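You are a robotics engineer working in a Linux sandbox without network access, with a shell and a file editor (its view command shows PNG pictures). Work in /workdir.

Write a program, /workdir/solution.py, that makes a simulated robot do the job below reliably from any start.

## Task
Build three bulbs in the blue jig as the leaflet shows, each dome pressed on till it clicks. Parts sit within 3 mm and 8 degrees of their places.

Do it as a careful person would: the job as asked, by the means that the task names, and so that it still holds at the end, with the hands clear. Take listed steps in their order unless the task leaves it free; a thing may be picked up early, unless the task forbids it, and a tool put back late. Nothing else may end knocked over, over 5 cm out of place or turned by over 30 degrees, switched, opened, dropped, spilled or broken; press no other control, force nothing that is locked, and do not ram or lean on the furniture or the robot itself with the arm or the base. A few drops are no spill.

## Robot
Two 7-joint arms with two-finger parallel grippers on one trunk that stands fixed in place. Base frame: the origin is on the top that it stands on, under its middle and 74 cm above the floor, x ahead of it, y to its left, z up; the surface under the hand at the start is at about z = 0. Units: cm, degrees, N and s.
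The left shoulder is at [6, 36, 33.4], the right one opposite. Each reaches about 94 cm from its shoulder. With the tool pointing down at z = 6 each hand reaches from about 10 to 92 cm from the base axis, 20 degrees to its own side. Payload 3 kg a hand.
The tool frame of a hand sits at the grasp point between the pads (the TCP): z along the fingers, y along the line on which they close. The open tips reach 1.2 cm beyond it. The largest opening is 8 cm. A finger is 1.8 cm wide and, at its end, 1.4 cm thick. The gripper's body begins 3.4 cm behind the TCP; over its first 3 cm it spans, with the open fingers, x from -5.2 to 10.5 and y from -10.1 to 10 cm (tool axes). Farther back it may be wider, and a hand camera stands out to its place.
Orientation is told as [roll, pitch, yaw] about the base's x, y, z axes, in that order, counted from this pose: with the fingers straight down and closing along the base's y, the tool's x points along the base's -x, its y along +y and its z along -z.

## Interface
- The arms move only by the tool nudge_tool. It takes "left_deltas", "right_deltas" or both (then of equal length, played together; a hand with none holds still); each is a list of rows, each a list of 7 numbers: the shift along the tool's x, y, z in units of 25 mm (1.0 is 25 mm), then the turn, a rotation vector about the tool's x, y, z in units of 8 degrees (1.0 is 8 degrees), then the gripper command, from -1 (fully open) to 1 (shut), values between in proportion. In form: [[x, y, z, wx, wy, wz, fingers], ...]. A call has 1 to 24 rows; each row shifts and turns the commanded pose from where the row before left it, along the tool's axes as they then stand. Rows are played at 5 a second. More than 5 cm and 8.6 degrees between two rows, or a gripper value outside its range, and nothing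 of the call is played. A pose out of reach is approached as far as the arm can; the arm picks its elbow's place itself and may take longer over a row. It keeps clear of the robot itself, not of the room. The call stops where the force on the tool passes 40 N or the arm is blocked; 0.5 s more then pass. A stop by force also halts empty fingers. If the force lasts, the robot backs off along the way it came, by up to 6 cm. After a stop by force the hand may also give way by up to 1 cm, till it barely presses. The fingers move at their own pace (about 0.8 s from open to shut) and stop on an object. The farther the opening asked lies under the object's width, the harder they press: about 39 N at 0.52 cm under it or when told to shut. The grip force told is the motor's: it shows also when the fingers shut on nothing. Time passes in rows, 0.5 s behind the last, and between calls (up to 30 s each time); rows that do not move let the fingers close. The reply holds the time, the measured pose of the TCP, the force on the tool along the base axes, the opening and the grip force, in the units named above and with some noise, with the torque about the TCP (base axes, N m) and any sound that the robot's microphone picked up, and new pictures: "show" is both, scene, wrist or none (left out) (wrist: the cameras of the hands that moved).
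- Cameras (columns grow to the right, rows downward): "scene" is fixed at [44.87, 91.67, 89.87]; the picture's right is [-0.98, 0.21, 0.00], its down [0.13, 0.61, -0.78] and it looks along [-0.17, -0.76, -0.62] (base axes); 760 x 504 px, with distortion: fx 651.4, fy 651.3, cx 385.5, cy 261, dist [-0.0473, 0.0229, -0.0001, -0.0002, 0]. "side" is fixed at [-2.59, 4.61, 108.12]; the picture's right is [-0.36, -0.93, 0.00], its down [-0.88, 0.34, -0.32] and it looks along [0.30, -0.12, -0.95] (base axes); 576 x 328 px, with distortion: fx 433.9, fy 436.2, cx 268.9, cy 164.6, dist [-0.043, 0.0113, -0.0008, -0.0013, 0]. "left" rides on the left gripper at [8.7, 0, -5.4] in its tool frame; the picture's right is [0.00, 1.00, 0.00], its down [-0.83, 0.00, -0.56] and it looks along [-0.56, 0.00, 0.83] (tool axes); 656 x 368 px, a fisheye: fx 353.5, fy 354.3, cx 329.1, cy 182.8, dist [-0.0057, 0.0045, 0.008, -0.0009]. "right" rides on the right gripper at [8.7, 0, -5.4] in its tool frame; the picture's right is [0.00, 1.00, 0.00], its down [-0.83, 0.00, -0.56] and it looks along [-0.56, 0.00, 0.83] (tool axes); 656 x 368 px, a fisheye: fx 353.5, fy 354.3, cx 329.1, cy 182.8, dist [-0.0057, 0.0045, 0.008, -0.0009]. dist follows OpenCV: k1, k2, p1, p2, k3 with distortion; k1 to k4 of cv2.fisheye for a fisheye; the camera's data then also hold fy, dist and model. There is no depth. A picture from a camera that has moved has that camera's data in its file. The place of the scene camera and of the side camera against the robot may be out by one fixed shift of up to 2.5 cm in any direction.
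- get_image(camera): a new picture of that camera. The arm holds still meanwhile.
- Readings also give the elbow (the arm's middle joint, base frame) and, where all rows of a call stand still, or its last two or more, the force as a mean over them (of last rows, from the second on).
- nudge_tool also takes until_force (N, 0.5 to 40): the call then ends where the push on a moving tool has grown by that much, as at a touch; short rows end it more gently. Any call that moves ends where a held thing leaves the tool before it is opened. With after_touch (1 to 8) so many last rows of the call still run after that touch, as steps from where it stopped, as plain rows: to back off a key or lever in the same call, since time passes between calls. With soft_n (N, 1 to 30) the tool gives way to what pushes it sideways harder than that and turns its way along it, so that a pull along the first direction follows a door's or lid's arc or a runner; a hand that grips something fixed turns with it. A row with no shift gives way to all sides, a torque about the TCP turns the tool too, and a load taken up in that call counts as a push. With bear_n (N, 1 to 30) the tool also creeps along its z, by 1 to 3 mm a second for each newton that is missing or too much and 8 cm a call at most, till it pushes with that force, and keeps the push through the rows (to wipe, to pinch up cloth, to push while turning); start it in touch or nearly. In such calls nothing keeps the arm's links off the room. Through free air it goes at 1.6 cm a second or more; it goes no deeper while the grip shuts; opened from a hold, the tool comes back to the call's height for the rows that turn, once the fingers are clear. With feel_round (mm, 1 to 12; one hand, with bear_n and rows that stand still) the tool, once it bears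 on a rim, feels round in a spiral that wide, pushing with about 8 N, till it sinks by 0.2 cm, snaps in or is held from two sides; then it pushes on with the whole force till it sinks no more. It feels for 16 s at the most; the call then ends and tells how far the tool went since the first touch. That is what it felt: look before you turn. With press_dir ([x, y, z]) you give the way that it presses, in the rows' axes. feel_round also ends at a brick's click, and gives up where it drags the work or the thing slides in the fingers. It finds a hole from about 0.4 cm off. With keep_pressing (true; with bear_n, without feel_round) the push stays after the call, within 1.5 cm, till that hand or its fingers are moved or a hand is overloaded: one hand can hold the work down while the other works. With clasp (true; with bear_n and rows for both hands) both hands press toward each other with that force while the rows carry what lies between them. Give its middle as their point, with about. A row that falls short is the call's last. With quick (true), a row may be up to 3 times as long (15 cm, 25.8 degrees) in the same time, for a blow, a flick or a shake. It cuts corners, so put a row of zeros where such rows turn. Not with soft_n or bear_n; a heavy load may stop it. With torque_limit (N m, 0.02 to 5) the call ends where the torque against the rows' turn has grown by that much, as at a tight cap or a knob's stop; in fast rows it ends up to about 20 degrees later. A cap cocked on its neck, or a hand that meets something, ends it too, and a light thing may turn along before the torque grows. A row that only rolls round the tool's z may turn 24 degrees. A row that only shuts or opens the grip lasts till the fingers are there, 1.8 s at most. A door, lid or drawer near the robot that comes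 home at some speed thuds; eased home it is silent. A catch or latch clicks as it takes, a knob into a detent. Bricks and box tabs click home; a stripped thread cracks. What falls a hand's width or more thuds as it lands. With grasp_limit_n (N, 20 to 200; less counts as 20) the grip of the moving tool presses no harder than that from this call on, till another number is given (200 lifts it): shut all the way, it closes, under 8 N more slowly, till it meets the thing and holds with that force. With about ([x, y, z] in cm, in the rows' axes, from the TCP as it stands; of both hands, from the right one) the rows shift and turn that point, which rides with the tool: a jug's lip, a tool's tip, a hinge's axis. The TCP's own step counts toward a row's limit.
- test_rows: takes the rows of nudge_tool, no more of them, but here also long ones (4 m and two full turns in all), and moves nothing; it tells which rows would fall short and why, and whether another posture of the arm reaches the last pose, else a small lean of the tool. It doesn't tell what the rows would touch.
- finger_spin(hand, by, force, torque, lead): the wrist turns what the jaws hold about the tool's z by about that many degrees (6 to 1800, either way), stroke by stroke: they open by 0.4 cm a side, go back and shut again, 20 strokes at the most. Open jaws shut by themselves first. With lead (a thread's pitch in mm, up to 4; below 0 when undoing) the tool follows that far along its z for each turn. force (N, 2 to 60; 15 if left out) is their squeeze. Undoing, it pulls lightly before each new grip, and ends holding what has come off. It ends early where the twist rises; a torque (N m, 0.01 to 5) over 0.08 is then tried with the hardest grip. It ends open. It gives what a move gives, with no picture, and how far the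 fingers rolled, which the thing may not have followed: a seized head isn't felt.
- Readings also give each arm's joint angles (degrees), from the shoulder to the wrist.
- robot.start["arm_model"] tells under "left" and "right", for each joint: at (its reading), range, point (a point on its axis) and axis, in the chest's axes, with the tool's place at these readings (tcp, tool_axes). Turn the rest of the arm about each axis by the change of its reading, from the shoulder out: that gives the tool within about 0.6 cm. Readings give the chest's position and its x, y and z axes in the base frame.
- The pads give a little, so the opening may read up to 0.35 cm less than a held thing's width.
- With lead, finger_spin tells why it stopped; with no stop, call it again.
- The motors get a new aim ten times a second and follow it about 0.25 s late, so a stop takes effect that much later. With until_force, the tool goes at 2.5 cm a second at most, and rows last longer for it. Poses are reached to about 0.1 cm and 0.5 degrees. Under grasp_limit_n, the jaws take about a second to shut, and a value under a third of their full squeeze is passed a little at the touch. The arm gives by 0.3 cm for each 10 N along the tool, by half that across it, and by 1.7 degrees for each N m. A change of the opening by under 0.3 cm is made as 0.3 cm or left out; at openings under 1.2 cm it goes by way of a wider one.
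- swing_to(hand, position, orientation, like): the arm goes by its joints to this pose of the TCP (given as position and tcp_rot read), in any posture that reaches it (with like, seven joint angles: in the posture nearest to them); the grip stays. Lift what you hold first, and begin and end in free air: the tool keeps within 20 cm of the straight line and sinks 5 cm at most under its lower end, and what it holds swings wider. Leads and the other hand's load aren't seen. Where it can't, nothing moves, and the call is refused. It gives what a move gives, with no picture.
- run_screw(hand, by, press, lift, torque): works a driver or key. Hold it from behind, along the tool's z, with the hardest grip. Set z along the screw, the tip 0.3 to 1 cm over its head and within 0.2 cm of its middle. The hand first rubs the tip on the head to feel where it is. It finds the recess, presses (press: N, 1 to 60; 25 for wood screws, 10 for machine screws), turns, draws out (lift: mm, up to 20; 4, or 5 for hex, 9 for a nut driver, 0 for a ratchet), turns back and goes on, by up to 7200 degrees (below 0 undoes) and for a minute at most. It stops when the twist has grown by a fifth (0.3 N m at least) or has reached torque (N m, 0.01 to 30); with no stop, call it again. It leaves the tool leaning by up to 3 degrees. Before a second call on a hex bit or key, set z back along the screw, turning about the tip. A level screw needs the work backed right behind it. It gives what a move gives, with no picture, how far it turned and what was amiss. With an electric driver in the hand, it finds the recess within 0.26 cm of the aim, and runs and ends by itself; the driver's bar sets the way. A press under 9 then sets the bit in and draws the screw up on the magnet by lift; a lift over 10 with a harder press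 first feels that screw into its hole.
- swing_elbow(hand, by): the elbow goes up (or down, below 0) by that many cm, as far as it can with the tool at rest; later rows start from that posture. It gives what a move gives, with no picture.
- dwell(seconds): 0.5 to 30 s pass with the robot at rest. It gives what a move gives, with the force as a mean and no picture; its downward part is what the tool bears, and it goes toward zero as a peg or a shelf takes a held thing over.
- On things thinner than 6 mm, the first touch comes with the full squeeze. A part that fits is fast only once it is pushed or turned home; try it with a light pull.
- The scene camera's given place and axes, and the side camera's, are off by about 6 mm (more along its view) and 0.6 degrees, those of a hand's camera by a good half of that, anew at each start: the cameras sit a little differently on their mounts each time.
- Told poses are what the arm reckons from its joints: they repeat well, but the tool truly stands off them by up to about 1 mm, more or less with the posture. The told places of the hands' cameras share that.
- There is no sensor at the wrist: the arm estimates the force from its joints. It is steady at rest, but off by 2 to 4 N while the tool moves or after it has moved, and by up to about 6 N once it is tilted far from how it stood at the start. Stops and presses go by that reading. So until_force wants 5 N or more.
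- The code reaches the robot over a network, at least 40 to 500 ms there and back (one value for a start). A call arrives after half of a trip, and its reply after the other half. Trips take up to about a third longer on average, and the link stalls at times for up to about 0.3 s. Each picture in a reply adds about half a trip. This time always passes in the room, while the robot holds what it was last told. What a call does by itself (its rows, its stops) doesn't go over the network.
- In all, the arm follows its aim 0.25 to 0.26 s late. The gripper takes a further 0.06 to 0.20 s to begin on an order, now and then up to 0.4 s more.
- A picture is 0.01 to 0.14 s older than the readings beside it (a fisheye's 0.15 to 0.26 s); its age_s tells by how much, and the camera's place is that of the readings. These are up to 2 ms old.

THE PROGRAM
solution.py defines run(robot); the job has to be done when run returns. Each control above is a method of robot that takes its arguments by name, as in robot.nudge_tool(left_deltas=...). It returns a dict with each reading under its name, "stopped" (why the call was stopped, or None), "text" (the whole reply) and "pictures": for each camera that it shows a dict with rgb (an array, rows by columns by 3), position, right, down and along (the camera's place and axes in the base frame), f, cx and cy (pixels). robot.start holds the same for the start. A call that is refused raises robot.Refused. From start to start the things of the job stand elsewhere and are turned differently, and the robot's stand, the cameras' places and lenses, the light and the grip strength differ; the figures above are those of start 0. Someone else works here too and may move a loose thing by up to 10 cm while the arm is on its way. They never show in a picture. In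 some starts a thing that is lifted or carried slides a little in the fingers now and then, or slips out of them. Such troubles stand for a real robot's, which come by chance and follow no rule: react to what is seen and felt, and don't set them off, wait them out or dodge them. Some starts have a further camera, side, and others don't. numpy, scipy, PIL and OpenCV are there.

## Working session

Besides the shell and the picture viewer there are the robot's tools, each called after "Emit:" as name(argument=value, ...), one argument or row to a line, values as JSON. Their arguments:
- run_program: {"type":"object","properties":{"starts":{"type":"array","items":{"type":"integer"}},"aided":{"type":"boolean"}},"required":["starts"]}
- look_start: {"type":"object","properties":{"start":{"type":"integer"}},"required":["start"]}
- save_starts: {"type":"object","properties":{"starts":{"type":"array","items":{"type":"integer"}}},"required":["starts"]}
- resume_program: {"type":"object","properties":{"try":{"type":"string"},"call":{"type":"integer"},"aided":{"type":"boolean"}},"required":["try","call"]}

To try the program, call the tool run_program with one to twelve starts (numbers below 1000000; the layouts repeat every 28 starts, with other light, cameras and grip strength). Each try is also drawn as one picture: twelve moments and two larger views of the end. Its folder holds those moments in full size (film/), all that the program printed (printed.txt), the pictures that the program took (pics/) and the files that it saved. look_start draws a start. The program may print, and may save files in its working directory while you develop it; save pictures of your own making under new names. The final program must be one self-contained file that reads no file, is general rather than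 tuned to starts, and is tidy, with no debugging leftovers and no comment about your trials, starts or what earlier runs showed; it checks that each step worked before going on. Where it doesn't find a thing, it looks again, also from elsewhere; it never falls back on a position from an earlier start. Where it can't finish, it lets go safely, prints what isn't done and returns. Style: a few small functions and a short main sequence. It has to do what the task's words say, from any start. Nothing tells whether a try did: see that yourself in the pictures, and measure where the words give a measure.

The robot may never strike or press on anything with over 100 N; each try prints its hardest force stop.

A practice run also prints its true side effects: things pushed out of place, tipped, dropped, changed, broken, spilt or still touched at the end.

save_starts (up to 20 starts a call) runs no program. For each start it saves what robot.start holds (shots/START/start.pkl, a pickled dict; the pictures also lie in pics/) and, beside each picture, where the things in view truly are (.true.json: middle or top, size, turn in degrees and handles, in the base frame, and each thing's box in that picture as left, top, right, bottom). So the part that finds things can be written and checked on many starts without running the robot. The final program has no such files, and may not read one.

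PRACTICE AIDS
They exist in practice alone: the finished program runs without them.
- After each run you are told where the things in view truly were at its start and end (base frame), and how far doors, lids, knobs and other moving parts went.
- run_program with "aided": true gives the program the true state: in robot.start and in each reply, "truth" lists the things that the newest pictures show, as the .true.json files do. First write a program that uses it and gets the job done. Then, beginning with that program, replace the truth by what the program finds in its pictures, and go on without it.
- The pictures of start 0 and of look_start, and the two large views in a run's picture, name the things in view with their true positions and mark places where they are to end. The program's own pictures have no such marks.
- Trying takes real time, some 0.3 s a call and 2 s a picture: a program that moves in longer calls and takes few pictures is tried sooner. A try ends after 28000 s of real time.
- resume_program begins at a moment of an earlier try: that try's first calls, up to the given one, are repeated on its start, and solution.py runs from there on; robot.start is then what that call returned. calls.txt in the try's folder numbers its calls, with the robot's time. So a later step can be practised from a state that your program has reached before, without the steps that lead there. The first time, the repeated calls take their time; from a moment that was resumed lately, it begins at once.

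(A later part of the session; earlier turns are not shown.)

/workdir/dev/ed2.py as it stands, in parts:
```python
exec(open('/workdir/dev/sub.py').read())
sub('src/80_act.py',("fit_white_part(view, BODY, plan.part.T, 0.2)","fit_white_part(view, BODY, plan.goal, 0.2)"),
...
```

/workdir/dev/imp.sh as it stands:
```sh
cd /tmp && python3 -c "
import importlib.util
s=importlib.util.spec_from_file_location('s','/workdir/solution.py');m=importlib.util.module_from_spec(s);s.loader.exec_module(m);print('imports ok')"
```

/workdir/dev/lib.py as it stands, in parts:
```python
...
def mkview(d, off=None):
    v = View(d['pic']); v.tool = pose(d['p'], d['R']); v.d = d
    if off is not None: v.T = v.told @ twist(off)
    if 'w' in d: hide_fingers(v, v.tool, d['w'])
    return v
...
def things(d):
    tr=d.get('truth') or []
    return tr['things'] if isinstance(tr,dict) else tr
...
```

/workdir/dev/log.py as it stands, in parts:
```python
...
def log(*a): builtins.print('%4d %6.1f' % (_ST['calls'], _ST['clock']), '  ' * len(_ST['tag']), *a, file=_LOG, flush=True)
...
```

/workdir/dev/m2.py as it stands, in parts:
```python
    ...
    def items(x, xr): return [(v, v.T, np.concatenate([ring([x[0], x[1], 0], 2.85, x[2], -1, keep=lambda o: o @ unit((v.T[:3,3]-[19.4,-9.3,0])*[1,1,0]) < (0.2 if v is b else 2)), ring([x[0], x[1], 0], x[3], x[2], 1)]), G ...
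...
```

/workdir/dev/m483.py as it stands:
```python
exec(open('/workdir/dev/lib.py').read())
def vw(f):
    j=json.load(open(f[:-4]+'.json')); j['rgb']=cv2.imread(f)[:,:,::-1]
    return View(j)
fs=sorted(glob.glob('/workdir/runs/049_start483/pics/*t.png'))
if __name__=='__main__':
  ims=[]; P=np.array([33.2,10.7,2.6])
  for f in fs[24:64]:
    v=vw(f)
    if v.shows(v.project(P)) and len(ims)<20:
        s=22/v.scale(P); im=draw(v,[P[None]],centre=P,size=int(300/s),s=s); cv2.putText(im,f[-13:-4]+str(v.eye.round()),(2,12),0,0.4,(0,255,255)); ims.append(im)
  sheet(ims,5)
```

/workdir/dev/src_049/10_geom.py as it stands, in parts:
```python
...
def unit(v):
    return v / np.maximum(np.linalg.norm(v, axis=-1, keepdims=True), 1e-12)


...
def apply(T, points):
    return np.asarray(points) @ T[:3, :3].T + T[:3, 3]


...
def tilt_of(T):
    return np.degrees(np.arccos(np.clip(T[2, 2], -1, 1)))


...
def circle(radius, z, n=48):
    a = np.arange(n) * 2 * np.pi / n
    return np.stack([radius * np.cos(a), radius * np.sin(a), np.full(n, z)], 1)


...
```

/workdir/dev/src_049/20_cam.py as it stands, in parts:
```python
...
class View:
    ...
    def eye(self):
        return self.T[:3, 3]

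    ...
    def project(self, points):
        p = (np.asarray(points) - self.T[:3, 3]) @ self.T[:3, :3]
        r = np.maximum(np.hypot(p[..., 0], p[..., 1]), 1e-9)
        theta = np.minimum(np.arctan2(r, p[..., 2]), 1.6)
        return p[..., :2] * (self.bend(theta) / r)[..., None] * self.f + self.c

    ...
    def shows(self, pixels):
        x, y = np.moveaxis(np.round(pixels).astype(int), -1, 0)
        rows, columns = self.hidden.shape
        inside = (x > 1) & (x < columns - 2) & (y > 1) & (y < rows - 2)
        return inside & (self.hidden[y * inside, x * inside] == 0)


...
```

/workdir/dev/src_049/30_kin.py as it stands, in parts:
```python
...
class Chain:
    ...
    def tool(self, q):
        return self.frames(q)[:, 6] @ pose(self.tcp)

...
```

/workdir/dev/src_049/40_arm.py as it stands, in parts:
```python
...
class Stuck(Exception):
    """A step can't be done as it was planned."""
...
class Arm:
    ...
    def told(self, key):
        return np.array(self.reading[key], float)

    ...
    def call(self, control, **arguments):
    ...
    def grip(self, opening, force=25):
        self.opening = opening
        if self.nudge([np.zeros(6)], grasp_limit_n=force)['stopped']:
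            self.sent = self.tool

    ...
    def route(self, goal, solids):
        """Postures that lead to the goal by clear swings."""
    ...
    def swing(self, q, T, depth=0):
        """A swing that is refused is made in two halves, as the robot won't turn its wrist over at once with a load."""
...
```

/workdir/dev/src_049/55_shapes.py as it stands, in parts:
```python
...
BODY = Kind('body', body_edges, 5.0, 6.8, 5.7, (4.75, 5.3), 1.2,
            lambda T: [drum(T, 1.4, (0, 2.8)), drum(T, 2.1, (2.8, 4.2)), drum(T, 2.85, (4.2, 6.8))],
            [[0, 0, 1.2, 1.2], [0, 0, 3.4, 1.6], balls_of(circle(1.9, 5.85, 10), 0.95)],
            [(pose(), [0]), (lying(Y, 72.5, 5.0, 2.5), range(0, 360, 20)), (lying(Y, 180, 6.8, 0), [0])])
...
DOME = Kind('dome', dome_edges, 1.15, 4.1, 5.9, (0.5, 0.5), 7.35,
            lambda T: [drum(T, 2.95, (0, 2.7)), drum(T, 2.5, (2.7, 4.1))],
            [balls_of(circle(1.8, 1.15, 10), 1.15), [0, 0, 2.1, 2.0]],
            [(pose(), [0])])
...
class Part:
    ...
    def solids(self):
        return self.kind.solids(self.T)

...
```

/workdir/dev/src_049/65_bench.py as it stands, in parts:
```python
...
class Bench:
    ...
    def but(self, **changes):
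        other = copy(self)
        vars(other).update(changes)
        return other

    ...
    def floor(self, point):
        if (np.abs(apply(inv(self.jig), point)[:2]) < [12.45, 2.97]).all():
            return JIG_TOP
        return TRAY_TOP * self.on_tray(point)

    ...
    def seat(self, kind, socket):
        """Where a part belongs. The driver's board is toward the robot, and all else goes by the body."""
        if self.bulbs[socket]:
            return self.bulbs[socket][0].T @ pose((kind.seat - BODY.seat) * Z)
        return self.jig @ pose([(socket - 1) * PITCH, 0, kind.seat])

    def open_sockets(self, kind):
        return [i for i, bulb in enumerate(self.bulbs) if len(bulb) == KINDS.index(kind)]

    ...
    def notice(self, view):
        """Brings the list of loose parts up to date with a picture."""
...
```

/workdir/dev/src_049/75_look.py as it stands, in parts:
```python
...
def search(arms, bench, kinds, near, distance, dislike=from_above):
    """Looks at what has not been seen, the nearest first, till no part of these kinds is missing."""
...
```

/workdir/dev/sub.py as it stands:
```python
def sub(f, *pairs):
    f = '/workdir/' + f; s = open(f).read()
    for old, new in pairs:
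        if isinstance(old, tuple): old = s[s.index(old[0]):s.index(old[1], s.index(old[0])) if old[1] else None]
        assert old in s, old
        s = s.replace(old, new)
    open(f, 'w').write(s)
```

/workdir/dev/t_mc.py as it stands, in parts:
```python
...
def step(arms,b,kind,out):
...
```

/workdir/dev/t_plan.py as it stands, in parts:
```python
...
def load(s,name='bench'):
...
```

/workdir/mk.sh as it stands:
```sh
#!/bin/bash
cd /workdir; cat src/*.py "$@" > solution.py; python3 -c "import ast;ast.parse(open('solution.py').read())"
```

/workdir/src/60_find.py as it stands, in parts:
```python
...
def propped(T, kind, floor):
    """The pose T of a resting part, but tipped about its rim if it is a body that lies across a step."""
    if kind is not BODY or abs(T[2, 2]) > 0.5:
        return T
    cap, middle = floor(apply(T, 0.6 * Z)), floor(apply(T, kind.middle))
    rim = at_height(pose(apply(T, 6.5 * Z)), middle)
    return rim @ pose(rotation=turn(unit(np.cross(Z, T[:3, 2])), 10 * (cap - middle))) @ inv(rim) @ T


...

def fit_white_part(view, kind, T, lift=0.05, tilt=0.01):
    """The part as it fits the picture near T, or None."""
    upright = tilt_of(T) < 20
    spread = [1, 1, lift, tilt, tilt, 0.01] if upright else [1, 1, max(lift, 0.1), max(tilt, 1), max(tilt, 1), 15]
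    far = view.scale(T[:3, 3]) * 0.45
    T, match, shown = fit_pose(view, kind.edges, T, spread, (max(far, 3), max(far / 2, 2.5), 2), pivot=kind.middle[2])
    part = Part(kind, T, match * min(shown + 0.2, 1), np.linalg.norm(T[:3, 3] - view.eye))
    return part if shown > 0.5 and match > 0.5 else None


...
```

View /workdir/dev/m1.png

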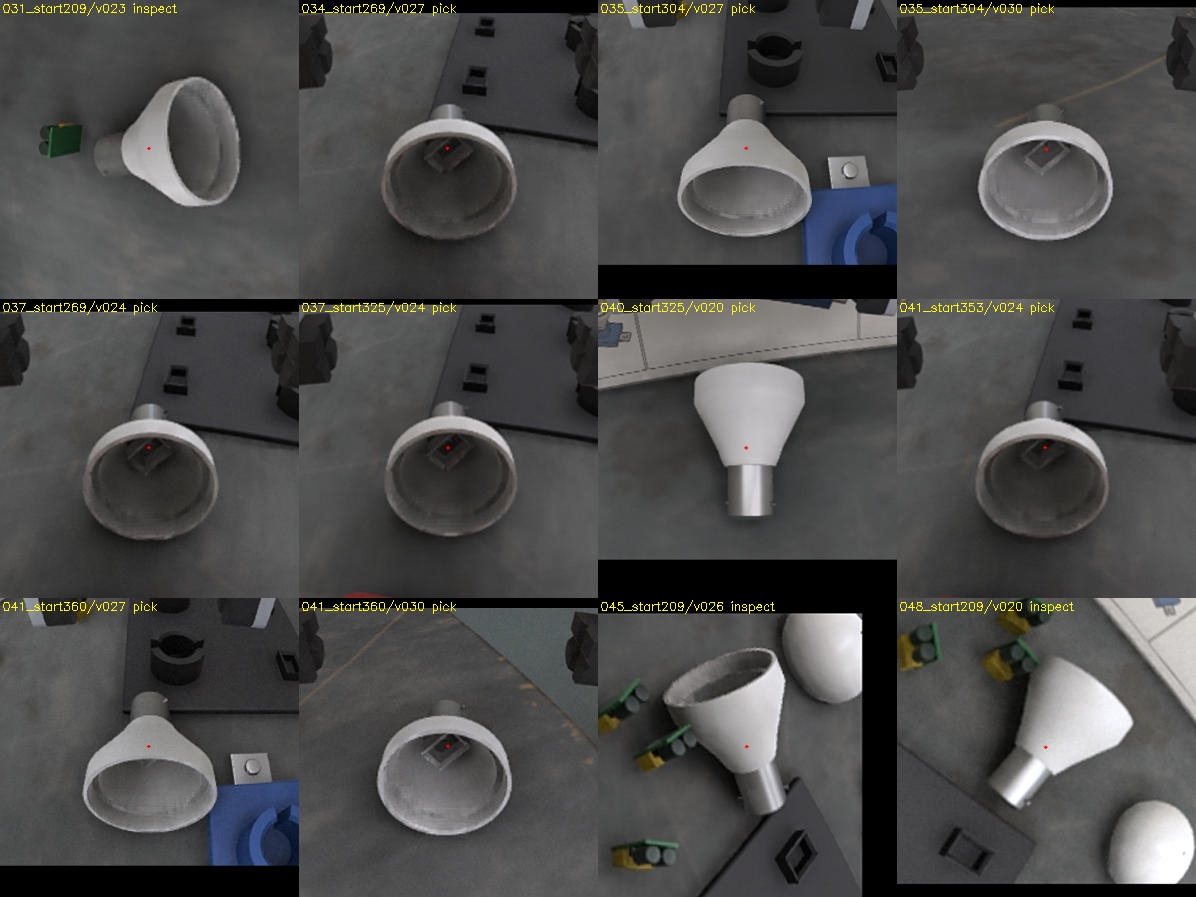

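```bash
cd /workdir && cat > dev/ed.py <<'EOF'
exec(open('/workdir/dev/sub.py').read())
sub('src/60_find.py',('''def fit_white_part(view, kind, T, lift=0.05, tilt=0.01):''','''def fit_white_part(view, kind, T, lift=0.05):'''),
('''    upright = tilt_of(T) < 20
    spread = [1, 1, lift, tilt, tilt, 0.01] if upright else [1, 1, max(lift, 0.1), max(tilt, 1), max(tilt, 1), 15]
''','''    tip = 5 if tilt_of(T) < 135 else 1
    spread = [1, 1, lift, 0.01, 0.01, 0.01] if tilt_of(T) < 20 else [1, 1, 0.1, tip, tip, 15]
'''),
("if kind is not BODY or abs(T[2, 2]) > 0.5:","if kind is not BODY or not 20 < tilt_of(T) < 135:"))
EOF
python3 dev/ed.py; cat > dev/t_lost3.py <<'EOF'
__name__='x'
exec(open('/workdir/dev/t_plan.py').read())
arms,b,d=load(203)
F=sorted(glob.glob('/workdir/runs/0[34][0-9]_start*/v*.pkl')); F=[f for f in F if int(f.split('start')[1].split('/')[0])%28 in (13,17,23,24) and int(f[-7:-4])<40]
R={'notice':[], 'refit':[]}
for f in F:
    dd=pickle.load(open(f,'rb'))
    if not os.path.exists(f[:-8]+'bench.pkl'): continue
    bd=pickle.load(open(f[:-8]+'bench.pkl','rb')); b.jig,b.tray,b.screens=bd['jig'],bd['tray'],bd['screens']
    for t in things(dd):
        if t['name']=='bulb body' and abs(t['centre'][2]-2.0)<0.1 and not dd['held']:
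            P=np.array(t['centre']); v=mkview(dd); v.T=v.told@dd['mount']
            if np.linalg.norm(v.eye-P)>30 or unit(v.eye-P)[2]<0.7 or v.shows(v.project(P+circle(4,0,8))).mean()<0.8 or np.allclose(dd['mount'],np.eye(4)): continue
            if 'pick' in dd['tag']:
                T=[T for n,T,m,_ in bd['parts'] if n=='body' and np.linalg.norm(apply(T,3.4*Z)-P)<1]
                p=fit_white_part(v,BODY,T[0]) if T else 0; k='refit'
                if p==0: continue
            else:
                bb=b.but(parts=[],seen=b.seen.copy()); bb.within=lambda Q: np.linalg.norm((Q-P)[...,:2],axis=-1)<7; bb.notice(v); k='notice'
                p=next((p for p in bb.parts if p.kind is BODY and not p.upright),None)
            R[k].append((p.match,tilt_of(p.T),*(apply(p.T,3.4*Z)-P)) if p else (np.nan,)*5)
for n,r in R.items():
    r=np.array(r); print(n,len(r),'lost',np.isnan(r[:,0]).sum(),'min m',np.nanmin(r[:,0]),'mean',np.nanmean(r,0),'tilt range',np.nanmin(r[:,1]),np.nanmax(r[:,1]),'max e',np.nanmax(np.abs(r[:,2:]),0))
EOF
cat > dev/t_483.py <<'EOF'
import sys
__name__='x'; sys.argv=sys.argv[:1]
exec(open('/workdir/dev/t_mc.py').read()); exec(open('/workdir/dev/m483.py').read())
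arms,b,d=load(203); b.parts=[p for p in b.parts if p.kind is not BODY and np.linalg.norm(p.middle-[37.3,9.4,1.5])>2]
b.bulbs=[[Part(BODY,b.seat(BODY,i))] if abs(b.seat(BODY,i)[1,3]+1.8)>2 else [] for i in range(3)]
v=vw([f for f in fs if '/212_' in f][0]); bb=b.but(parts=[]); bb.notice(v); body=[p for p in bb.parts if p.kind is BODY][0]; b.parts.append(body); print(body.middle,tilt_of(body.T),b.floor(body.middle))
out=[]
for _ in range(8):
    if not b.open_sockets(BODY) or step(arms,b,BODY,out) is None: break
print(out,b.open_sockets(BODY))
EOF
(python3 dev/t_483.py > dev/o1.txt 2>&1 &); python3 dev/t_lost3.py; sleep 30; cat dev/o1.txt
```

```text
notice 34 lost 1 min m 0.7181818181818181 mean [ 0.79 71.99  0.02 -0.04 -0.1 ] tilt range 71.12592982359448 72.37747491596106 max e [0.17 0.26 0.23]
refit 12 lost 0 min m 0.6444444444444445 mean [ 0.78 71.89  0.03 -0.   -0.14] tilt range 69.89966781656977 73.02890028788971 max e [0.18 0.16 0.26]
[35.06 10.62  2.78] 85.87010388502311 0.0
Traceback (most recent call last):
  File "/workdir/dev/t_483.py", line 9, in <module>
    if not b.open_sockets(BODY) or step(arms,b,BODY,out) is None: break
                                   ~~~~^^^^^^^^^^^^^^^^^
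  File "<string>", line 8, in step
  File "/workdir/src/70_plan.py", line 340, in choose_plan
    return next(filter(None, plans_for(arms, bench, kind)), None)
  File "/workdir/src/70_plan.py", line 328, in plans_for
    if part.kind is not BODY and near and not plan_fitting_later(arms, bench, part):
                                              ~~~~~~~~~~~~~~~~~~^^^^^^^^^^^^^^^^^^^
  File "/workdir/src/70_plan.py", line 305, in plan_fitting_later
    stage = KINDS.index(part.kind)
ValueError: <x.Kind object at 0x7f2452018190> is not in list
```

```bash
cd /workdir && sed -i "s#^exec(open('/workdir/dev/t_mc.py').read()); exec(open('/workdir/dev/m483.py').read())#exec(open('/workdir/dev/m483.py').read()); exec(open('/workdir/dev/t_mc.py').read())#" dev/t_483.py && time python3 dev/t_483.py; for s in 476 479 481; do echo $s; cat runs/049_start$s/printed.txt; done
```

```text
[35.06 10.62  2.78] 85.87010388502311 0.0
['bo>R9', 'boR2'] []
476
Trying again, as the dome isn't where it was.
Trying again, as the dome can't be made out.
479
Trying again, as the dome doesn't sit right.
481
Trying again, as the right hand didn't get to its place.
real	0m3.658s
user	0m3.775s
sys	0m0.080s
```

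```bash
cd /workdir; cat dev/drops.py | head -20; grep -h "thing left" runs/0[234]*_start*/log.txt | wc -l; for f in $(grep -l "thing left" runs/0[34]*_start*/log.txt); do python3 - $f <<'EOF'
import sys,re
L=open(sys.argv[1]).read().split('\n'); last=None
for l in L:
    if ' pick <' in l: last=re.search(r'<(\w+) \[([^\]]*)\]',l[l.index('<plan')+5:]).groups(), float(l.split()[1]), re.search(r'goal\[([^\]]*)',l).group(1)
    if 'thing left' in l and last: print(sys.argv[1][5:-8],last[0][0],' '.join('%.0f'%float(x) for x in last[0][1].split()[:2]),'->',' '.join('%.0f'%float(x) for x in last[2].split()[:2]),'at',' '.join('%.0f'%float(x) for x in re.findall(r'\[([^\]]*)\]',l)[-1].split()))
EOF
done
```

```text
import glob,re,collections
tot=collections.Counter(); out=[]; n=0
for d in sorted(glob.glob('/workdir/runs/0[2-9]*_start*')):
    try: L=open(d+'/log.txt').read().splitlines()
    except: continue
    n+=1; k=None; i=0; t0=0
    for l in L:
        m=re.search(r'([\d.]+) +pick +<plan (\w+) <(\w+)',l)
        if m: k=m.group(3); i+=1; tot[k]+=1
        if 'left the tool' in l and ' ! ' in l: out.append((d[-12:],k,i,l.split()[1]))
print(n,tot); print(collections.Counter(o[1] for o in out))
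print(' | '.join('%s %s#%d'%(o[0][-3:],o[1],o[2]) for o in out))
32
```

```bash
cd /workdir && python3 dev/drops.py; cat > dev/drops2.py <<'EOF'
import glob,re
for f in sorted(glob.glob('/workdir/runs/0[2-4]*_start*/log.txt')):
    L=open(f).read().split('\n'); last=None
    for l in L:
        m=re.search(r'pick +<plan \w+ <(\w+) \[([^\]]*)\].*goal\[([^\]]*)',l)
        if m: last=m.groups()
        if 'left the tool' in l and ' ! ' in l and last:
            w=re.findall(r'\[([-\d. ]*)\]',l)
            r=lambda s,n: ','.join('%.0f'%float(x) for x in s.split()[:n])
            print(f[14:17],f[23:26],last[0],r(last[1],2),'>',r(last[2],2),'@',r(w[-1],3),end=' | ')
EOF
python3 dev/drops2.py
```

```text
219 Counter({'driver': 832, 'body': 823, 'plate': 560, 'dome': 464})
Counter({'body': 22, 'plate': 7, 'driver': 3})
109 body#3 | 109 plate#10 | 113 body#9 | 128 body#5 | 138 plate#12 | 170 driver#7 | 172 body#5 | 172 body#8 | 173 body#4 | 173 body#4 | 201 body#3 | 184 body#5 | 188 body#5 | 213 body#5 | 195 plate#11 | 197 driver#12 | 253 body#5 | 269 body#1 | 288 driver#5 | 292 plate#13 | 325 body#1 | 325 body#3 | 325 body#8 | 325 body#11 | 184 body#3 | 325 body#1 | 325 body#6 | 379 plate#11 | 402 body#1 | 233 plate#13 | 233 plate#14 | 218 body#1
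021 109 body 28,22 > 29,-22 @ 29,-21,11 | 021 109 plate 46,-47 > 29,-13 @ 29,14,20 | 022 113 body 27,21 > 29,-32 @ 27,22,10 | 022 128 body 12,-13 > 29,-52 @ 12,-13,10 | 024 138 plate 25,-35 > 29,-3 @ 25,-35,10 | 026 170 driver 42,54 > 29,7 @ 39,19,16 | 026 172 body 16,-9 > 29,-4 @ 16,-9,10 | 026 172 body 50,-52 > 46,-49 @ 44,-51,10 | 026 173 body 33,26 > 24,-18 @ 33,26,10 | 026 173 body 33,26 > 24,-18 @ 33,26,11 | 027 201 body -9,23 > 41,14 @ -5,19,11 | 029 184 body 12,-13 > 29,-52 @ 16,-12,16 | 029 188 body 25,22 > 12,18 @ 26,23,10 | 031 213 body 46,21 > 29,-22 @ 29,-22,13 | 032 195 plate 23,-44 > 29,-14 @ 36,-52,20 | 032 197 driver 9,15 > 29,-32 @ 29,-32,13 | 034 253 body 46,-69 > 29,-32 @ 46,-69,10 | 034 269 body 39,-2 > 29,-13 @ 39,-2,10 | 035 288 driver 13,-27 > 46,-11 @ 14,-27,7 | 035 292 plate 11,-48 > 46,-63 @ 47,-63,6 | 036 325 body 39,-2 > 29,-13 @ 39,-2,10 | 036 325 body 13,-1 > 29,-4 @ 22,-1,20 | 036 325 body 23,3 > 46,33 @ 17,6,10 | 036 325 body 44,9 > 29,-22 @ 44,9,10 | 037 184 body 41,-26 > 29,-34 @ 41,-26,10 | 040 325 body 39,-2 > 29,-13 @ 39,-2,19 | 040 325 body 46,21 > 29,-4 @ 46,21,10 | 043 379 plate 20,-82 > 29,-47 @ 36,-77,22 | 043 402 body 18,-10 > 29,-13 @ 18,-10,10 | 046 233 plate 46,31 > 52,0 @ 53,24,16 | 046 233 plate 52,26 > 52,0 @ 38,17,27 | 048 218 body 44,21 > 8,0 @ 36,20,19 | 
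```

```bash
cd /workdir && cat > dev/x_drop.py <<'EOF'

# ==== dev: let parts fall at random places of the carry
print = lambda *a: log('PRINT', *a)
_carry = carry; _DROP = {'n': {}, 'rng': None}
QUOTA = {'body': 3, 'driver': 1, 'plate': 2}
def carry(bench, plan):
    arm, kind = plan.arm, plan.part.kind
    if _DROP['rng'] is None: _DROP['rng'] = np.random.default_rng(int(abs(arm.mount[0, 3]) * 1e7))
    rng, n = _DROP['rng'], _DROP['n']
    if plan.socket is None or n.get(kind.name, 0) >= QUOTA.get(kind.name, 0) or rng.random() > 0.55:
        return _carry(bench, plan)
    way = [arm.joints] + arm.route(plan.place, bench.solids())
    qs = np.vstack([np.linspace(a, b, 20, endpoint=False) for a, b in zip(way, way[1:])] + [way[-1]])
    P = arm.chain.tool(qs)[:, :3, 3]; s = np.r_[0, np.cumsum(np.linalg.norm(np.diff(P, axis=0), axis=1))]
    i = min(int(np.searchsorted(s, rng.uniform(0, s[-1]) if rng.random() < 0.65 else s[-1] - rng.uniform(0, 14))), len(qs) - 2)
    for q in way[1:i // 20 + 1] + [qs[i]]:
        if np.abs(q - arm.joints).max() > 1: arm.swing(q, arm.chain.tool(q)[0])
    n[kind.name] = n.get(kind.name, 0) + 1
    j = min(int(np.searchsorted(s, s[i] + 5)), len(qs) - 1); step = (P[j] - P[i]) * [1, 1, 0] @ arm.sent[:3, :3] / 4
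    w = min(arm.width + 0.7, 8)
    log('NOTE drop', kind.name, arm.tool[:3, 3].round())
    arm.call('nudge_tool', **{arm.name + '_deltas': [[*map(float, step / 2.5), 0, 0, 0, float(1 - w / 4)]] * 4})
    arm.sent = arm.tool; arm.call('dwell', seconds=0.5); arm.grip(0)
    if arm.holds: return _carry(bench, plan)
    raise Stuck('staged slip')
_fa2 = fit_all
def fit_all(arms, bench, kind):
    if kind is not DOME: _fa2(arms, bench, kind)
    else: log('NOTE done')
LIMIT = 1900
EOF
./mk.sh dev/log.py dev/x_drop.py && bash dev/imp.sh
```

```text
imports ok
```

Emit:
run_program(
  starts=[484,485,486,487,488,489,490,491,492,493,494,495],
  aided=true,
)

```text
start 484: the program ran to its end; ended at 1765 s after 709 calls; force stops 0; side effects: none; picture: runs/050_start484/film.png
truly, at the start (base frame, cm): bulb body middle [11.4, -6.8, 3.4], turned -177.0 degrees; bulb driver middle [40.7, -5.0, 1.5], turned -128.0 degrees; diode plate middle [21.5, -44.2, 0.7], turned 109.0 degrees; bulb body middle [42.8, -42.1, 3.4], turned 116.0 degrees; bulb driver middle [16.5, -51.2, 1.5], turned -131.0 degrees; diode plate middle [7.0, -69.2, 0.7], turned -125.0 degrees; bulb body middle [44.3, -21.6, 3.4], turned -138.0 degrees; bulb driver middle [13.3, -27.1, 1.5], turned -2.0 degrees; diode plate middle [7.2, -52.9, 0.7], turned -146.0 degrees; opal dome middle [38.6, -31.0, 2.1], turned -112.0 degrees; opal dome middle [40.7, -68.9, 2.1], turned -124.0 degrees; opal dome middle [50.8, -73.6, 2.1], turned 20.0 degrees
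truly, at the end (base frame, cm): bulb body middle [29.2, -34.2, 4.6], turned -87.0 degrees; bulb driver middle [40.7, -5.0, 1.5], turned -128.0 degrees; diode plate middle [32.3, -81.0, 0.7], turned 49.0 degrees; bulb body middle [29.2, -43.0, 4.6], turned 90.0 degrees; bulb driver middle [16.3, -87.0, 1.5], turned -45.0 degrees; diode plate middle [7.0, -69.2, 0.7], turned -125.0 degrees; bulb body middle [23.4, -31.6, 2.0], turned -20.0 degrees; bulb driver middle [46.3, -11.2, 1.5], turned 40.0 degrees; diode plate middle [7.2, -52.9, 0.7], turned -146.0 degrees; opal dome middle [20.3, -77.0, 2.1], turned -148.0 degrees; opal dome middle [40.7, -68.9, 2.1], turned -124.0 degrees; opal dome middle [50.8, -73.6, 2.1], turned 20.0 degrees

start 485: the program ran to its end; ended at 1543 s after 683 calls; force stops 2, the hardest at 40 N; side effects: none; picture: runs/050_start485/film.png
truly, at the start (base frame, cm): bulb body middle [44.8, 7.6, 3.4], turned -104.0 degrees; bulb driver middle [35.0, 30.8, 1.5], turned 151.0 degrees; diode plate middle [41.4, -22.7, 0.7], turned -106.0 degrees; bulb body middle [40.0, -7.8, 3.4], turned -98.0 degrees; bulb driver middle [32.1, 25.5, 2.1], turned -4.0 degrees; diode plate middle [26.3, -35.4, 0.7], turned -1.0 degrees; bulb body middle [15.3, 4.9, 3.4], turned 31.0 degrees; bulb driver middle [25.8, 35.0, 1.5], turned 11.0 degrees; diode plate middle [36.0, -63.6, 0.7], turned -83.0 degrees; opal dome middle [14.2, -9.3, 2.1], turned -154.0 degrees; opal dome middle [9.6, -20.4, 2.1], turned 157.0 degrees; opal dome middle [41.6, -40.6, 2.1], turned 143.0 degrees; leaflet middle [60.9, -7.6, 13.3], turned -90.0 degrees
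truly, at the end (base frame, cm): bulb body middle [29.2, -21.8, 4.6], turned -90.0 degrees; bulb driver middle [29.2, -4.2, 5.5], turned -89.0 degrees; diode plate middle [46.2, -52.9, 0.7], turned -166.0 degrees; bulb body middle [29.2, -13.0, 4.6], turned -91.0 degrees; bulb driver middle [46.2, 31.0, 1.5], turned 0.0 degrees; diode plate middle [42.3, -1.1, 0.7], turned 89.0 degrees; bulb body middle [29.2, -4.2, 4.6], turned 90.0 degrees; bulb driver middle [29.2, -13.0, 5.5], turned -90.0 degrees; diode plate middle [36.0, -63.6, 0.7], turned -83.0 degrees; opal dome middle [14.2, -9.3, 2.1], turned -154.0 degrees; opal dome middle [9.6, -20.4, 2.1], turned 157.0 degrees; opal dome middle [41.6, -40.6, 2.1], turned 143.0 degrees

start 486: the program ran to its end; ended at 1901 s after 1227 calls; force stops 0; side effects: none; picture: runs/050_start486/film.png
truly, at the start (base frame, cm): bulb body middle [17.5, -10.2, 3.4], turned 3.0 degrees; bulb driver middle [43.6, 5.7, 1.5], turned 56.0 degrees; diode plate middle [22.8, -19.0, 0.7], turned -47.0 degrees; bulb body middle [27.0, 21.1, 4.0], turned -87.0 degrees; bulb driver middle [32.7, 21.7, 2.1], turned -117.0 degrees; diode plate middle [12.4, -18.3, 0.7], turned 171.0 degrees; bulb body middle [49.6, 16.2, 3.4], turned 165.0 degrees; bulb driver middle [17.9, -4.0, 1.5], turned 155.0 degrees; diode plate middle [16.4, -43.7, 0.7], turned 109.0 degrees; opal dome middle [3.7, -20.5, 2.1], turned 165.0 degrees; opal dome middle [39.5, -26.5, 2.1], turned -164.0 degrees; opal dome middle [45.1, -42.0, 2.1], turned 44.0 degrees; leaflet middle [58.9, -13.2, 13.3], turned -90.0 degrees
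truly, at the end (base frame, cm): bulb body middle [29.2, -13.0, 4.6], turned 90.0 degrees; bulb driver middle [29.2, -4.1, 5.5], turned -89.0 degrees; diode plate middle [29.1, -13.1, 8.2], turned -81.0 degrees; bulb body middle [29.2, -21.8, 4.6], turned 86.0 degrees; bulb driver middle [29.2, -21.8, 5.5], turned -94.0 degrees; diode plate middle [29.2, -4.2, 7.8], turned -68.0 degrees; bulb body middle [29.2, -4.2, 4.6], turned 91.0 degrees; diode plate middle [12.2, 13.0, 0.7], turned -101.0 degrees; opal dome middle [3.7, -20.5, 2.1], turned 165.0 degrees; opal dome middle [39.5, -26.5, 2.1], turned -164.0 degrees; opal dome middle [45.1, -42.0, 2.1], turned 44.0 degrees; scrap tray middle [32.2, 46.0, 1.5], turned -90.0 degrees

start 487: the program ran to its end; ended at 1903 s after 1090 calls; force stops 0; side effects: none; picture: runs/050_start487/film.png
truly, at the start (base frame, cm): bulb body middle [42.4, -28.9, 3.4], turned 176.0 degrees; bulb driver middle [38.3, -10.4, 0.5], turned 118.0 degrees; diode plate middle [8.6, -55.8, 0.7], turned 151.0 degrees; bulb body middle [28.4, -19.6, 4.0], turned -176.0 degrees; bulb driver middle [15.7, -44.1, 1.5], turned 50.0 degrees; diode plate middle [17.2, -52.2, 0.7], turned 16.0 degrees; bulb body middle [35.4, -58.2, 3.4], turned 27.0 degrees; bulb driver middle [16.9, -6.5, 1.5], turned 153.0 degrees; diode plate middle [37.7, -94.6, 0.7], turned -118.0 degrees; opal dome middle [42.2, -41.7, 2.1], turned -140.0 degrees; opal dome middle [18.2, -63.7, 2.1], turned -7.0 degrees; opal dome middle [7.9, -86.1, 2.1], turned 38.0 degrees; scrap tray middle [32.2, 6.0, 1.5], turned -90.0 degrees; leaflet middle [60.1, 33.0, 13.3], turned -90.0 degrees
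truly, at the end (base frame, cm): bulb body middle [29.2, -61.8, 4.6], turned 90.0 degrees; bulb driver middle [29.2, -53.0, 5.5], turned -90.0 degrees; diode plate middle [29.2, -61.8, 7.8], turned 92.0 degrees; bulb body middle [29.2, -44.2, 4.6], turned 94.0 degrees; bulb driver middle [29.3, -61.8, 5.5], turned -90.0 degrees; diode plate middle [32.0, -44.6, 8.7], turned 138.0 degrees; bulb body middle [29.2, -53.0, 4.6], turned -90.0 degrees; bulb driver middle [29.2, -44.2, 5.5], turned -86.0 degrees; diode plate middle [28.8, -44.2, 8.6], turned -90.0 degrees; opal dome middle [42.2, -41.7, 2.1], turned -140.0 degrees; opal dome middle [18.2, -63.7, 2.1], turned -7.0 degrees; opal dome middle [7.9, -86.1, 2.1], turned 38.0 degrees

start 488: the program ran to its end; ended at 1138 s after 661 calls; force stops 0; side effects: none; picture: runs/050_start488/film.png
truly, at the start (base frame, cm): bulb body middle [37.7, 6.5, 3.4], turned 11.0 degrees; bulb driver middle [8.7, 7.8, 1.5], turned -138.0 degrees; diode plate middle [29.5, -34.8, 0.7], turned 118.0 degrees; bulb body middle [50.0, 16.3, 3.4], turned 78.0 degrees; bulb driver middle [28.7, 10.9, 2.1], turned 135.0 degrees; bulb body middle [18.7, -10.8, 3.4], turned 22.0 degrees; bulb driver middle [23.3, -15.9, 0.8], turned 2.0 degrees; diode plate middle [19.2, -25.5, 0.7], turned 77.0 degrees; opal dome middle [30.8, -60.4, 2.1], turned -134.0 degrees; opal dome middle [36.7, -23.6, 2.1], turned 139.0 degrees; opal dome middle [27.7, -50.1, 2.1], turned -180.0 degrees; leaflet middle [54.7, -17.5, 13.3], turned -97.0 degrees
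truly, at the end (base frame, cm): bulb body middle [29.2, -13.0, 4.6], turned -89.0 degrees; bulb driver middle [29.2, -13.0, 5.5], turned -89.0 degrees; diode plate middle [29.1, -12.9, 7.8], turned 121.0 degrees; bulb body middle [29.2, -21.8, 4.6], turned -91.0 degrees; bulb driver middle [29.2, -4.1, 5.5], turned -90.0 degrees; diode plate middle [29.2, -4.2, 7.8], turned 77.0 degrees; bulb body middle [29.2, -4.2, 4.6], turned 90.0 degrees; bulb driver middle [29.2, -21.8, 5.5], turned -91.0 degrees; diode plate middle [29.2, -21.8, 7.8], turned 137.0 degrees; opal dome middle [30.8, -60.4, 2.1], turned -134.0 degrees; opal dome middle [36.4, -24.0, 2.1], turned 139.0 degrees; opal dome middle [27.7, -50.1, 2.1], turned -180.0 degrees

start 489: the program ran to its end; ended at 1408 s after 688 calls; force stops 0; side effects: none; picture: runs/050_start489/film.png
truly, at the start (base frame, cm): bulb body middle [16.7, -25.8, 3.4], turned 142.0 degrees; bulb driver middle [45.1, -12.5, 1.5], turned 96.0 degrees; diode plate middle [42.1, -39.6, 0.7], turned 73.0 degrees; bulb body middle [23.0, -4.7, 4.0], turned -153.0 degrees; bulb driver middle [39.9, -8.9, 1.5], turned 46.0 degrees; diode plate middle [26.1, -72.4, 0.7], turned -161.0 degrees; bulb body middle [40.1, -16.9, 2.0], turned 61.0 degrees; bulb driver middle [42.4, -13.1, 1.5], turned 83.0 degrees; diode plate middle [36.7, -77.0, 0.7], turned -18.0 degrees; opal dome middle [39.6, -27.9, 2.1], turned -106.0 degrees; opal dome middle [19.9, -42.7, 2.1], turned 40.0 degrees; opal dome middle [34.8, -60.2, 2.1], turned 147.0 degrees; leaflet middle [59.3, -31.5, 13.3], turned -93.0 degrees; scrap tray middle [32.2, 21.0, 1.5], turned -90.0 degrees
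truly, at the end (base frame, cm): bulb body middle [29.2, -29.2, 4.6], turned 92.0 degrees; bulb driver middle [12.2, -12.0, 1.5], turned -1.0 degrees; diode plate middle [42.1, -39.6, 0.7], turned 73.0 degrees; bulb body middle [29.2, -39.8, 4.6], turned 97.0 degrees; bulb driver middle [39.9, -8.9, 1.5], turned 46.0 degrees; diode plate middle [26.1, -72.4, 0.7], turned -161.0 degrees; bulb body middle [40.1, -16.9, 2.0], turned 61.0 degrees; bulb driver middle [42.4, -13.1, 1.5], turned 83.0 degrees; diode plate middle [36.7, -77.0, 0.7], turned -18.0 degrees; opal dome middle [39.6, -27.9, 2.1], turned -106.0 degrees; opal dome middle [46.2, 2.0, 2.1], turned -50.0 degrees; opal dome middle [34.8, -60.2, 2.1], turned 147.0 degrees

start 490: the program ran to its end; ended at 1827 s after 895 calls; force stops 0; side effects: none; picture: runs/050_start490/film.png
truly, at the start (base frame, cm): bulb body middle [13.7, 10.5, 3.4], turned -155.0 degrees; bulb driver middle [35.2, 44.0, 1.5], turned -71.0 degrees; diode plate middle [11.7, 2.0, 0.7], turned -97.0 degrees; bulb body middle [26.7, 34.7, 4.0], turned 171.0 degrees; bulb driver middle [40.1, -8.0, 1.5], turned 145.0 degrees; diode plate middle [34.9, -20.9, 0.7], turned -27.0 degrees; bulb body middle [37.5, 17.6, 3.4], turned 179.0 degrees; bulb driver middle [39.9, -0.9, 1.5], turned -178.0 degrees; diode plate middle [16.0, -19.3, 0.7], turned 93.0 degrees; opal dome middle [7.4, -19.9, 2.1], turned -169.0 degrees; opal dome middle [9.9, -9.0, 2.1], turned -91.0 degrees; opal dome middle [33.4, -7.8, 2.1], turned 144.0 degrees; leaflet middle [54.2, 3.7, 13.3], turned -91.0 degrees; scrap tray middle [27.2, 61.0, 1.5], turned -90.0 degrees
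truly, at the end (base frame, cm): bulb body middle [24.2, 10.8, 4.6], turned -89.0 degrees; bulb driver middle [24.3, -6.7, 5.5], turned -90.0 degrees; diode plate middle [24.2, 10.7, 7.8], turned 118.0 degrees; bulb body middle [24.2, 2.0, 4.6], turned -89.0 degrees; bulb driver middle [24.2, 2.0, 5.5], turned -88.0 degrees; diode plate middle [24.1, 2.0, 7.8], turned 13.0 degrees; bulb body middle [24.2, -6.8, 4.6], turned 90.0 degrees; diode plate middle [23.7, -8.2, 8.7], turned 115.0 degrees; opal dome middle [7.4, -19.9, 2.1], turned -169.0 degrees; opal dome middle [9.9, -9.0, 2.1], turned -91.0 degrees; opal dome middle [41.2, -32.0, 2.1], turned 84.0 degrees; frosted lens middle [24.2, 88.0, 11.2], turned -90.0 degrees

start 491: the program ran to its end; ended at 1820 s after 855 calls; force stops 0; side effects: none; picture: runs/050_start491/film.png
truly, at the start (base frame, cm): bulb body middle [4.8, -22.1, 3.4], turned 52.0 degrees; bulb driver middle [30.3, -15.9, 2.1], turned 157.0 degrees; diode plate middle [22.2, -64.9, 0.7], turned 102.0 degrees; bulb body middle [40.7, -30.0, 3.4], turned -29.0 degrees; bulb driver middle [20.9, -30.8, 1.5], turned 111.0 degrees; diode plate middle [20.0, -81.8, 0.7], turned -143.0 degrees; bulb body middle [23.1, 3.6, 3.4], turned -117.0 degrees; bulb driver middle [31.6, -7.1, 2.1], turned 131.0 degrees; diode plate middle [47.6, -71.3, 0.7], turned -100.0 degrees; opal dome middle [31.0, -63.2, 2.1], turned 109.0 degrees; opal dome middle [4.2, -56.8, 2.1], turned 95.0 degrees; opal dome middle [47.8, -54.9, 2.1], turned -60.0 degrees; leaflet middle [58.9, -24.8, 13.3], turned -92.0 degrees
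truly, at the end (base frame, cm): bulb body middle [29.2, -46.8, 4.6], turned -90.0 degrees; bulb driver middle [29.2, -37.9, 5.5], turned -89.0 degrees; diode plate middle [29.2, -29.2, 7.8], turned -175.0 degrees; bulb body middle [29.2, -29.2, 4.6], turned 90.0 degrees; diode plate middle [29.1, -46.8, 7.8], turned -144.0 degrees; bulb body middle [29.2, -38.0, 4.6], turned -89.0 degrees; diode plate middle [29.2, -38.0, 7.8], turned -69.0 degrees; opal dome middle [31.0, -63.2, 2.1], turned 109.0 degrees; opal dome middle [4.2, -56.8, 2.1], turned 95.0 degrees; opal dome middle [47.8, -54.9, 2.1], turned -60.0 degrees

start 492: the program ran to its end; ended at 1901 s after 1110 calls; force stops 0; side effects: none; picture: runs/050_start492/film.png
truly, at the start (base frame, cm): bulb body middle [41.3, -26.1, 3.4], turned 100.0 degrees; bulb driver middle [53.1, -10.7, 1.5], turned -151.0 degrees; diode plate middle [24.5, -61.8, 0.7], turned 41.0 degrees; bulb body middle [3.7, -17.2, 3.4], turned -53.0 degrees; bulb driver middle [32.6, -16.2, 2.1], turned 172.0 degrees; diode plate middle [42.0, -44.7, 0.7], turned -86.0 degrees; bulb body middle [33.7, -36.8, 3.4], turned -28.0 degrees; bulb driver middle [17.4, -31.5, 1.5], turned -160.0 degrees; diode plate middle [23.1, -78.2, 0.7], turned 129.0 degrees; opal dome middle [42.8, -67.7, 2.1], turned 92.0 degrees; opal dome middle [20.7, -88.9, 2.1], turned 65.0 degrees; opal dome middle [9.7, -54.3, 2.1], turned -133.0 degrees; leaflet middle [59.2, -41.8, 13.3], turned -85.0 degrees; scrap tray middle [32.2, 16.0, 1.5], turned -90.0 degrees
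truly, at the end (base frame, cm): bulb body middle [29.2, -51.8, 4.6], turned -90.0 degrees; diode plate middle [34.2, -78.9, 0.7], turned 0.0 degrees; bulb body middle [29.2, -34.2, 4.6], turned -89.0 degrees; bulb driver middle [29.2, -34.2, 5.5], turned -90.0 degrees; diode plate middle [29.2, -34.2, 7.8], turned -25.0 degrees; bulb body middle [29.2, -43.0, 4.6], turned -90.0 degrees; bulb driver middle [29.2, -51.8, 5.5], turned -91.0 degrees; diode plate middle [29.2, -43.0, 8.2], turned -178.0 degrees; opal dome middle [42.8, -67.7, 2.1], turned 92.0 degrees; opal dome middle [20.7, -88.9, 2.1], turned 65.0 degrees; opal dome middle [9.7, -54.3, 2.1], turned -133.0 degrees

start 493: the program ran to its end; ended at 1352 s after 779 calls; force stops 0; side effects: none; picture: runs/050_start493/film.png
truly, at the start (base frame, cm): bulb body middle [12.8, -1.1, 3.4], turned -117.0 degrees; bulb driver middle [16.7, 7.4, 1.5], turned 8.0 degrees; diode plate middle [12.6, -17.9, 0.7], turned 159.0 degrees; bulb body middle [34.3, 31.2, 2.0], turned 26.0 degrees; bulb driver middle [10.9, 14.1, 1.5], turned 10.0 degrees; diode plate middle [16.2, -9.8, 0.7], turned 167.0 degrees; bulb body middle [38.8, -2.3, 3.4], turned -133.0 degrees; bulb driver middle [13.4, 10.0, 1.5], turned -10.0 degrees; diode plate middle [19.0, -48.0, 0.7], turned -129.0 degrees; opal dome middle [39.0, -18.4, 2.1], turned -38.0 degrees; opal dome middle [38.9, -40.0, 2.1], turned 93.0 degrees; opal dome middle [52.2, -49.3, 2.1], turned 179.0 degrees; leaflet middle [61.5, -8.7, 13.3], turned -91.0 degrees
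truly, at the end (base frame, cm): bulb body middle [29.2, -4.2, 4.6], turned -92.0 degrees; bulb driver middle [29.2, -4.1, 5.5], turned -92.0 degrees; diode plate middle [29.2, -12.9, 7.8], turned -96.0 degrees; bulb body middle [29.2, -21.8, 4.6], turned -91.0 degrees; bulb driver middle [29.2, -13.0, 5.5], turned -92.0 degrees; diode plate middle [29.2, -4.1, 7.8], turned -163.0 degrees; bulb body middle [29.2, -13.0, 4.6], turned -92.0 degrees; bulb driver middle [29.2, -21.7, 5.5], turned -92.0 degrees; diode plate middle [30.4, -22.7, 8.7], turned -134.0 degrees; opal dome middle [42.1, -3.2, 2.1], turned -11.0 degrees; opal dome middle [38.9, -40.0, 2.1], turned 93.0 degrees; opal dome middle [52.2, -49.3, 2.1], turned 179.0 degrees

start 494: the program ran to its end; ended at 921 s after 528 calls; force stops 0; side effects: none; picture: runs/050_start494/film.png
truly, at the start (base frame, cm): bulb body middle [21.3, -25.4, 4.0], turned 171.0 degrees; bulb driver middle [28.5, -48.0, 1.5], turned 138.0 degrees; diode plate middle [35.4, -65.8, 0.7], turned 107.0 degrees; bulb body middle [36.6, -50.2, 3.4], turned 8.0 degrees; bulb driver middle [22.0, -32.3, 2.1], turned 19.0 degrees; diode plate middle [18.4, -88.4, 0.7], turned 113.0 degrees; bulb body middle [8.1, -61.0, 3.4], turned 117.0 degrees; bulb driver middle [29.8, -53.1, 1.5], turned 153.0 degrees; diode plate middle [33.7, -100.2, 0.7], turned -82.0 degrees; opal dome middle [15.9, -74.9, 2.1], turned 2.0 degrees; opal dome middle [27.2, -107.9, 2.1], turned 83.0 degrees; opal dome middle [5.2, -90.0, 2.1], turned -10.0 degrees; scrap tray middle [27.2, 1.0, 1.5], turned -90.0 degrees; leaflet middle [55.1, 28.0, 13.3], turned -90.0 degrees; frosted lens middle [24.2, 28.0, 11.2],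 turned -90.0 degrees; screw barrel middle [24.2, 28.0, 8.9], turned -90.0 degrees
truly, at the end (base frame, cm): bulb body middle [21.3, -25.4, 4.0], turned 171.0 degrees; bulb driver middle [35.0, -80.1, 1.5], turned 15.0 degrees; diode plate middle [35.4, -65.8, 0.7], turned 107.0 degrees; bulb body middle [25.3, -66.4, 6.6], turned -86.0 degrees; bulb driver middle [41.2, -24.0, 1.5], turned 180.0 degrees; diode plate middle [18.4, -88.4, 0.7], turned 113.0 degrees; bulb body middle [8.1, -61.0, 3.4], turned 117.0 degrees; bulb driver middle [41.4, -12.0, 1.5], turned 150.0 degrees; diode plate middle [33.7, -100.2, 0.7], turned -82.0 degrees; opal dome middle [15.9, -74.9, 2.1], turned 2.0 degrees; opal dome middle [27.2, -107.9, 2.1], turned 83.0 degrees; opal dome middle [5.2, -90.0, 2.1], turned -10.0 degrees

start 495: the program ran to its end; ended at 1208 s after 648 calls; force stops 0; side effects: none; picture: runs/050_start495/film.png
truly, at the start (base frame, cm): bulb body middle [3.7, -15.8, 3.4], turned 148.0 degrees; bulb driver middle [33.0, 1.7, 1.5], turned -175.0 degrees; diode plate middle [48.4, -71.1, 0.7], turned 179.0 degrees; bulb body middle [9.8, -2.7, 3.4], turned -65.0 degrees; bulb driver middle [41.4, -15.3, 1.5], turned -84.0 degrees; diode plate middle [22.7, -61.0, 0.7], turned -131.0 degrees; bulb body middle [26.2, -28.3, 3.4], turned 116.0 degrees; bulb driver middle [43.5, -36.9, 1.5], turned -107.0 degrees; diode plate middle [20.5, -78.6, 0.7], turned 115.0 degrees; opal dome middle [41.9, -48.9, 2.1], turned 101.0 degrees; opal dome middle [36.5, -79.1, 2.1], turned 112.0 degrees; opal dome middle [35.8, -63.3, 2.1], turned 49.0 degrees; leaflet middle [58.2, -32.5, 13.3], turned -93.0 degrees; scrap tray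 middle [32.2, 16.0, 1.5], turned -90.0 degrees
truly, at the end (base frame, cm): bulb body middle [29.2, -34.2, 4.6], turned -91.0 degrees; bulb driver middle [29.2, -51.8, 5.5], turned -89.0 degrees; diode plate middle [29.3, -51.8, 7.8], turned 96.0 degrees; bulb body middle [29.3, -51.8, 4.6], turned -89.0 degrees; bulb driver middle [29.2, -34.2, 5.5], turned -91.0 degrees; diode plate middle [29.1, -34.2, 7.8], turned 106.0 degrees; bulb body middle [29.2, -43.0, 4.6], turned 91.0 degrees; bulb driver middle [29.2, -42.9, 5.5], turned -89.0 degrees; diode plate middle [29.2, -43.0, 7.8], turned 146.0 degrees; opal dome middle [41.9, -48.9, 2.1], turned 101.0 degrees; opal dome middle [36.5, -79.1, 2.1], turned 112.0 degrees; opal dome middle [35.8, -63.3, 2.1], turned 49.0 degrees
```

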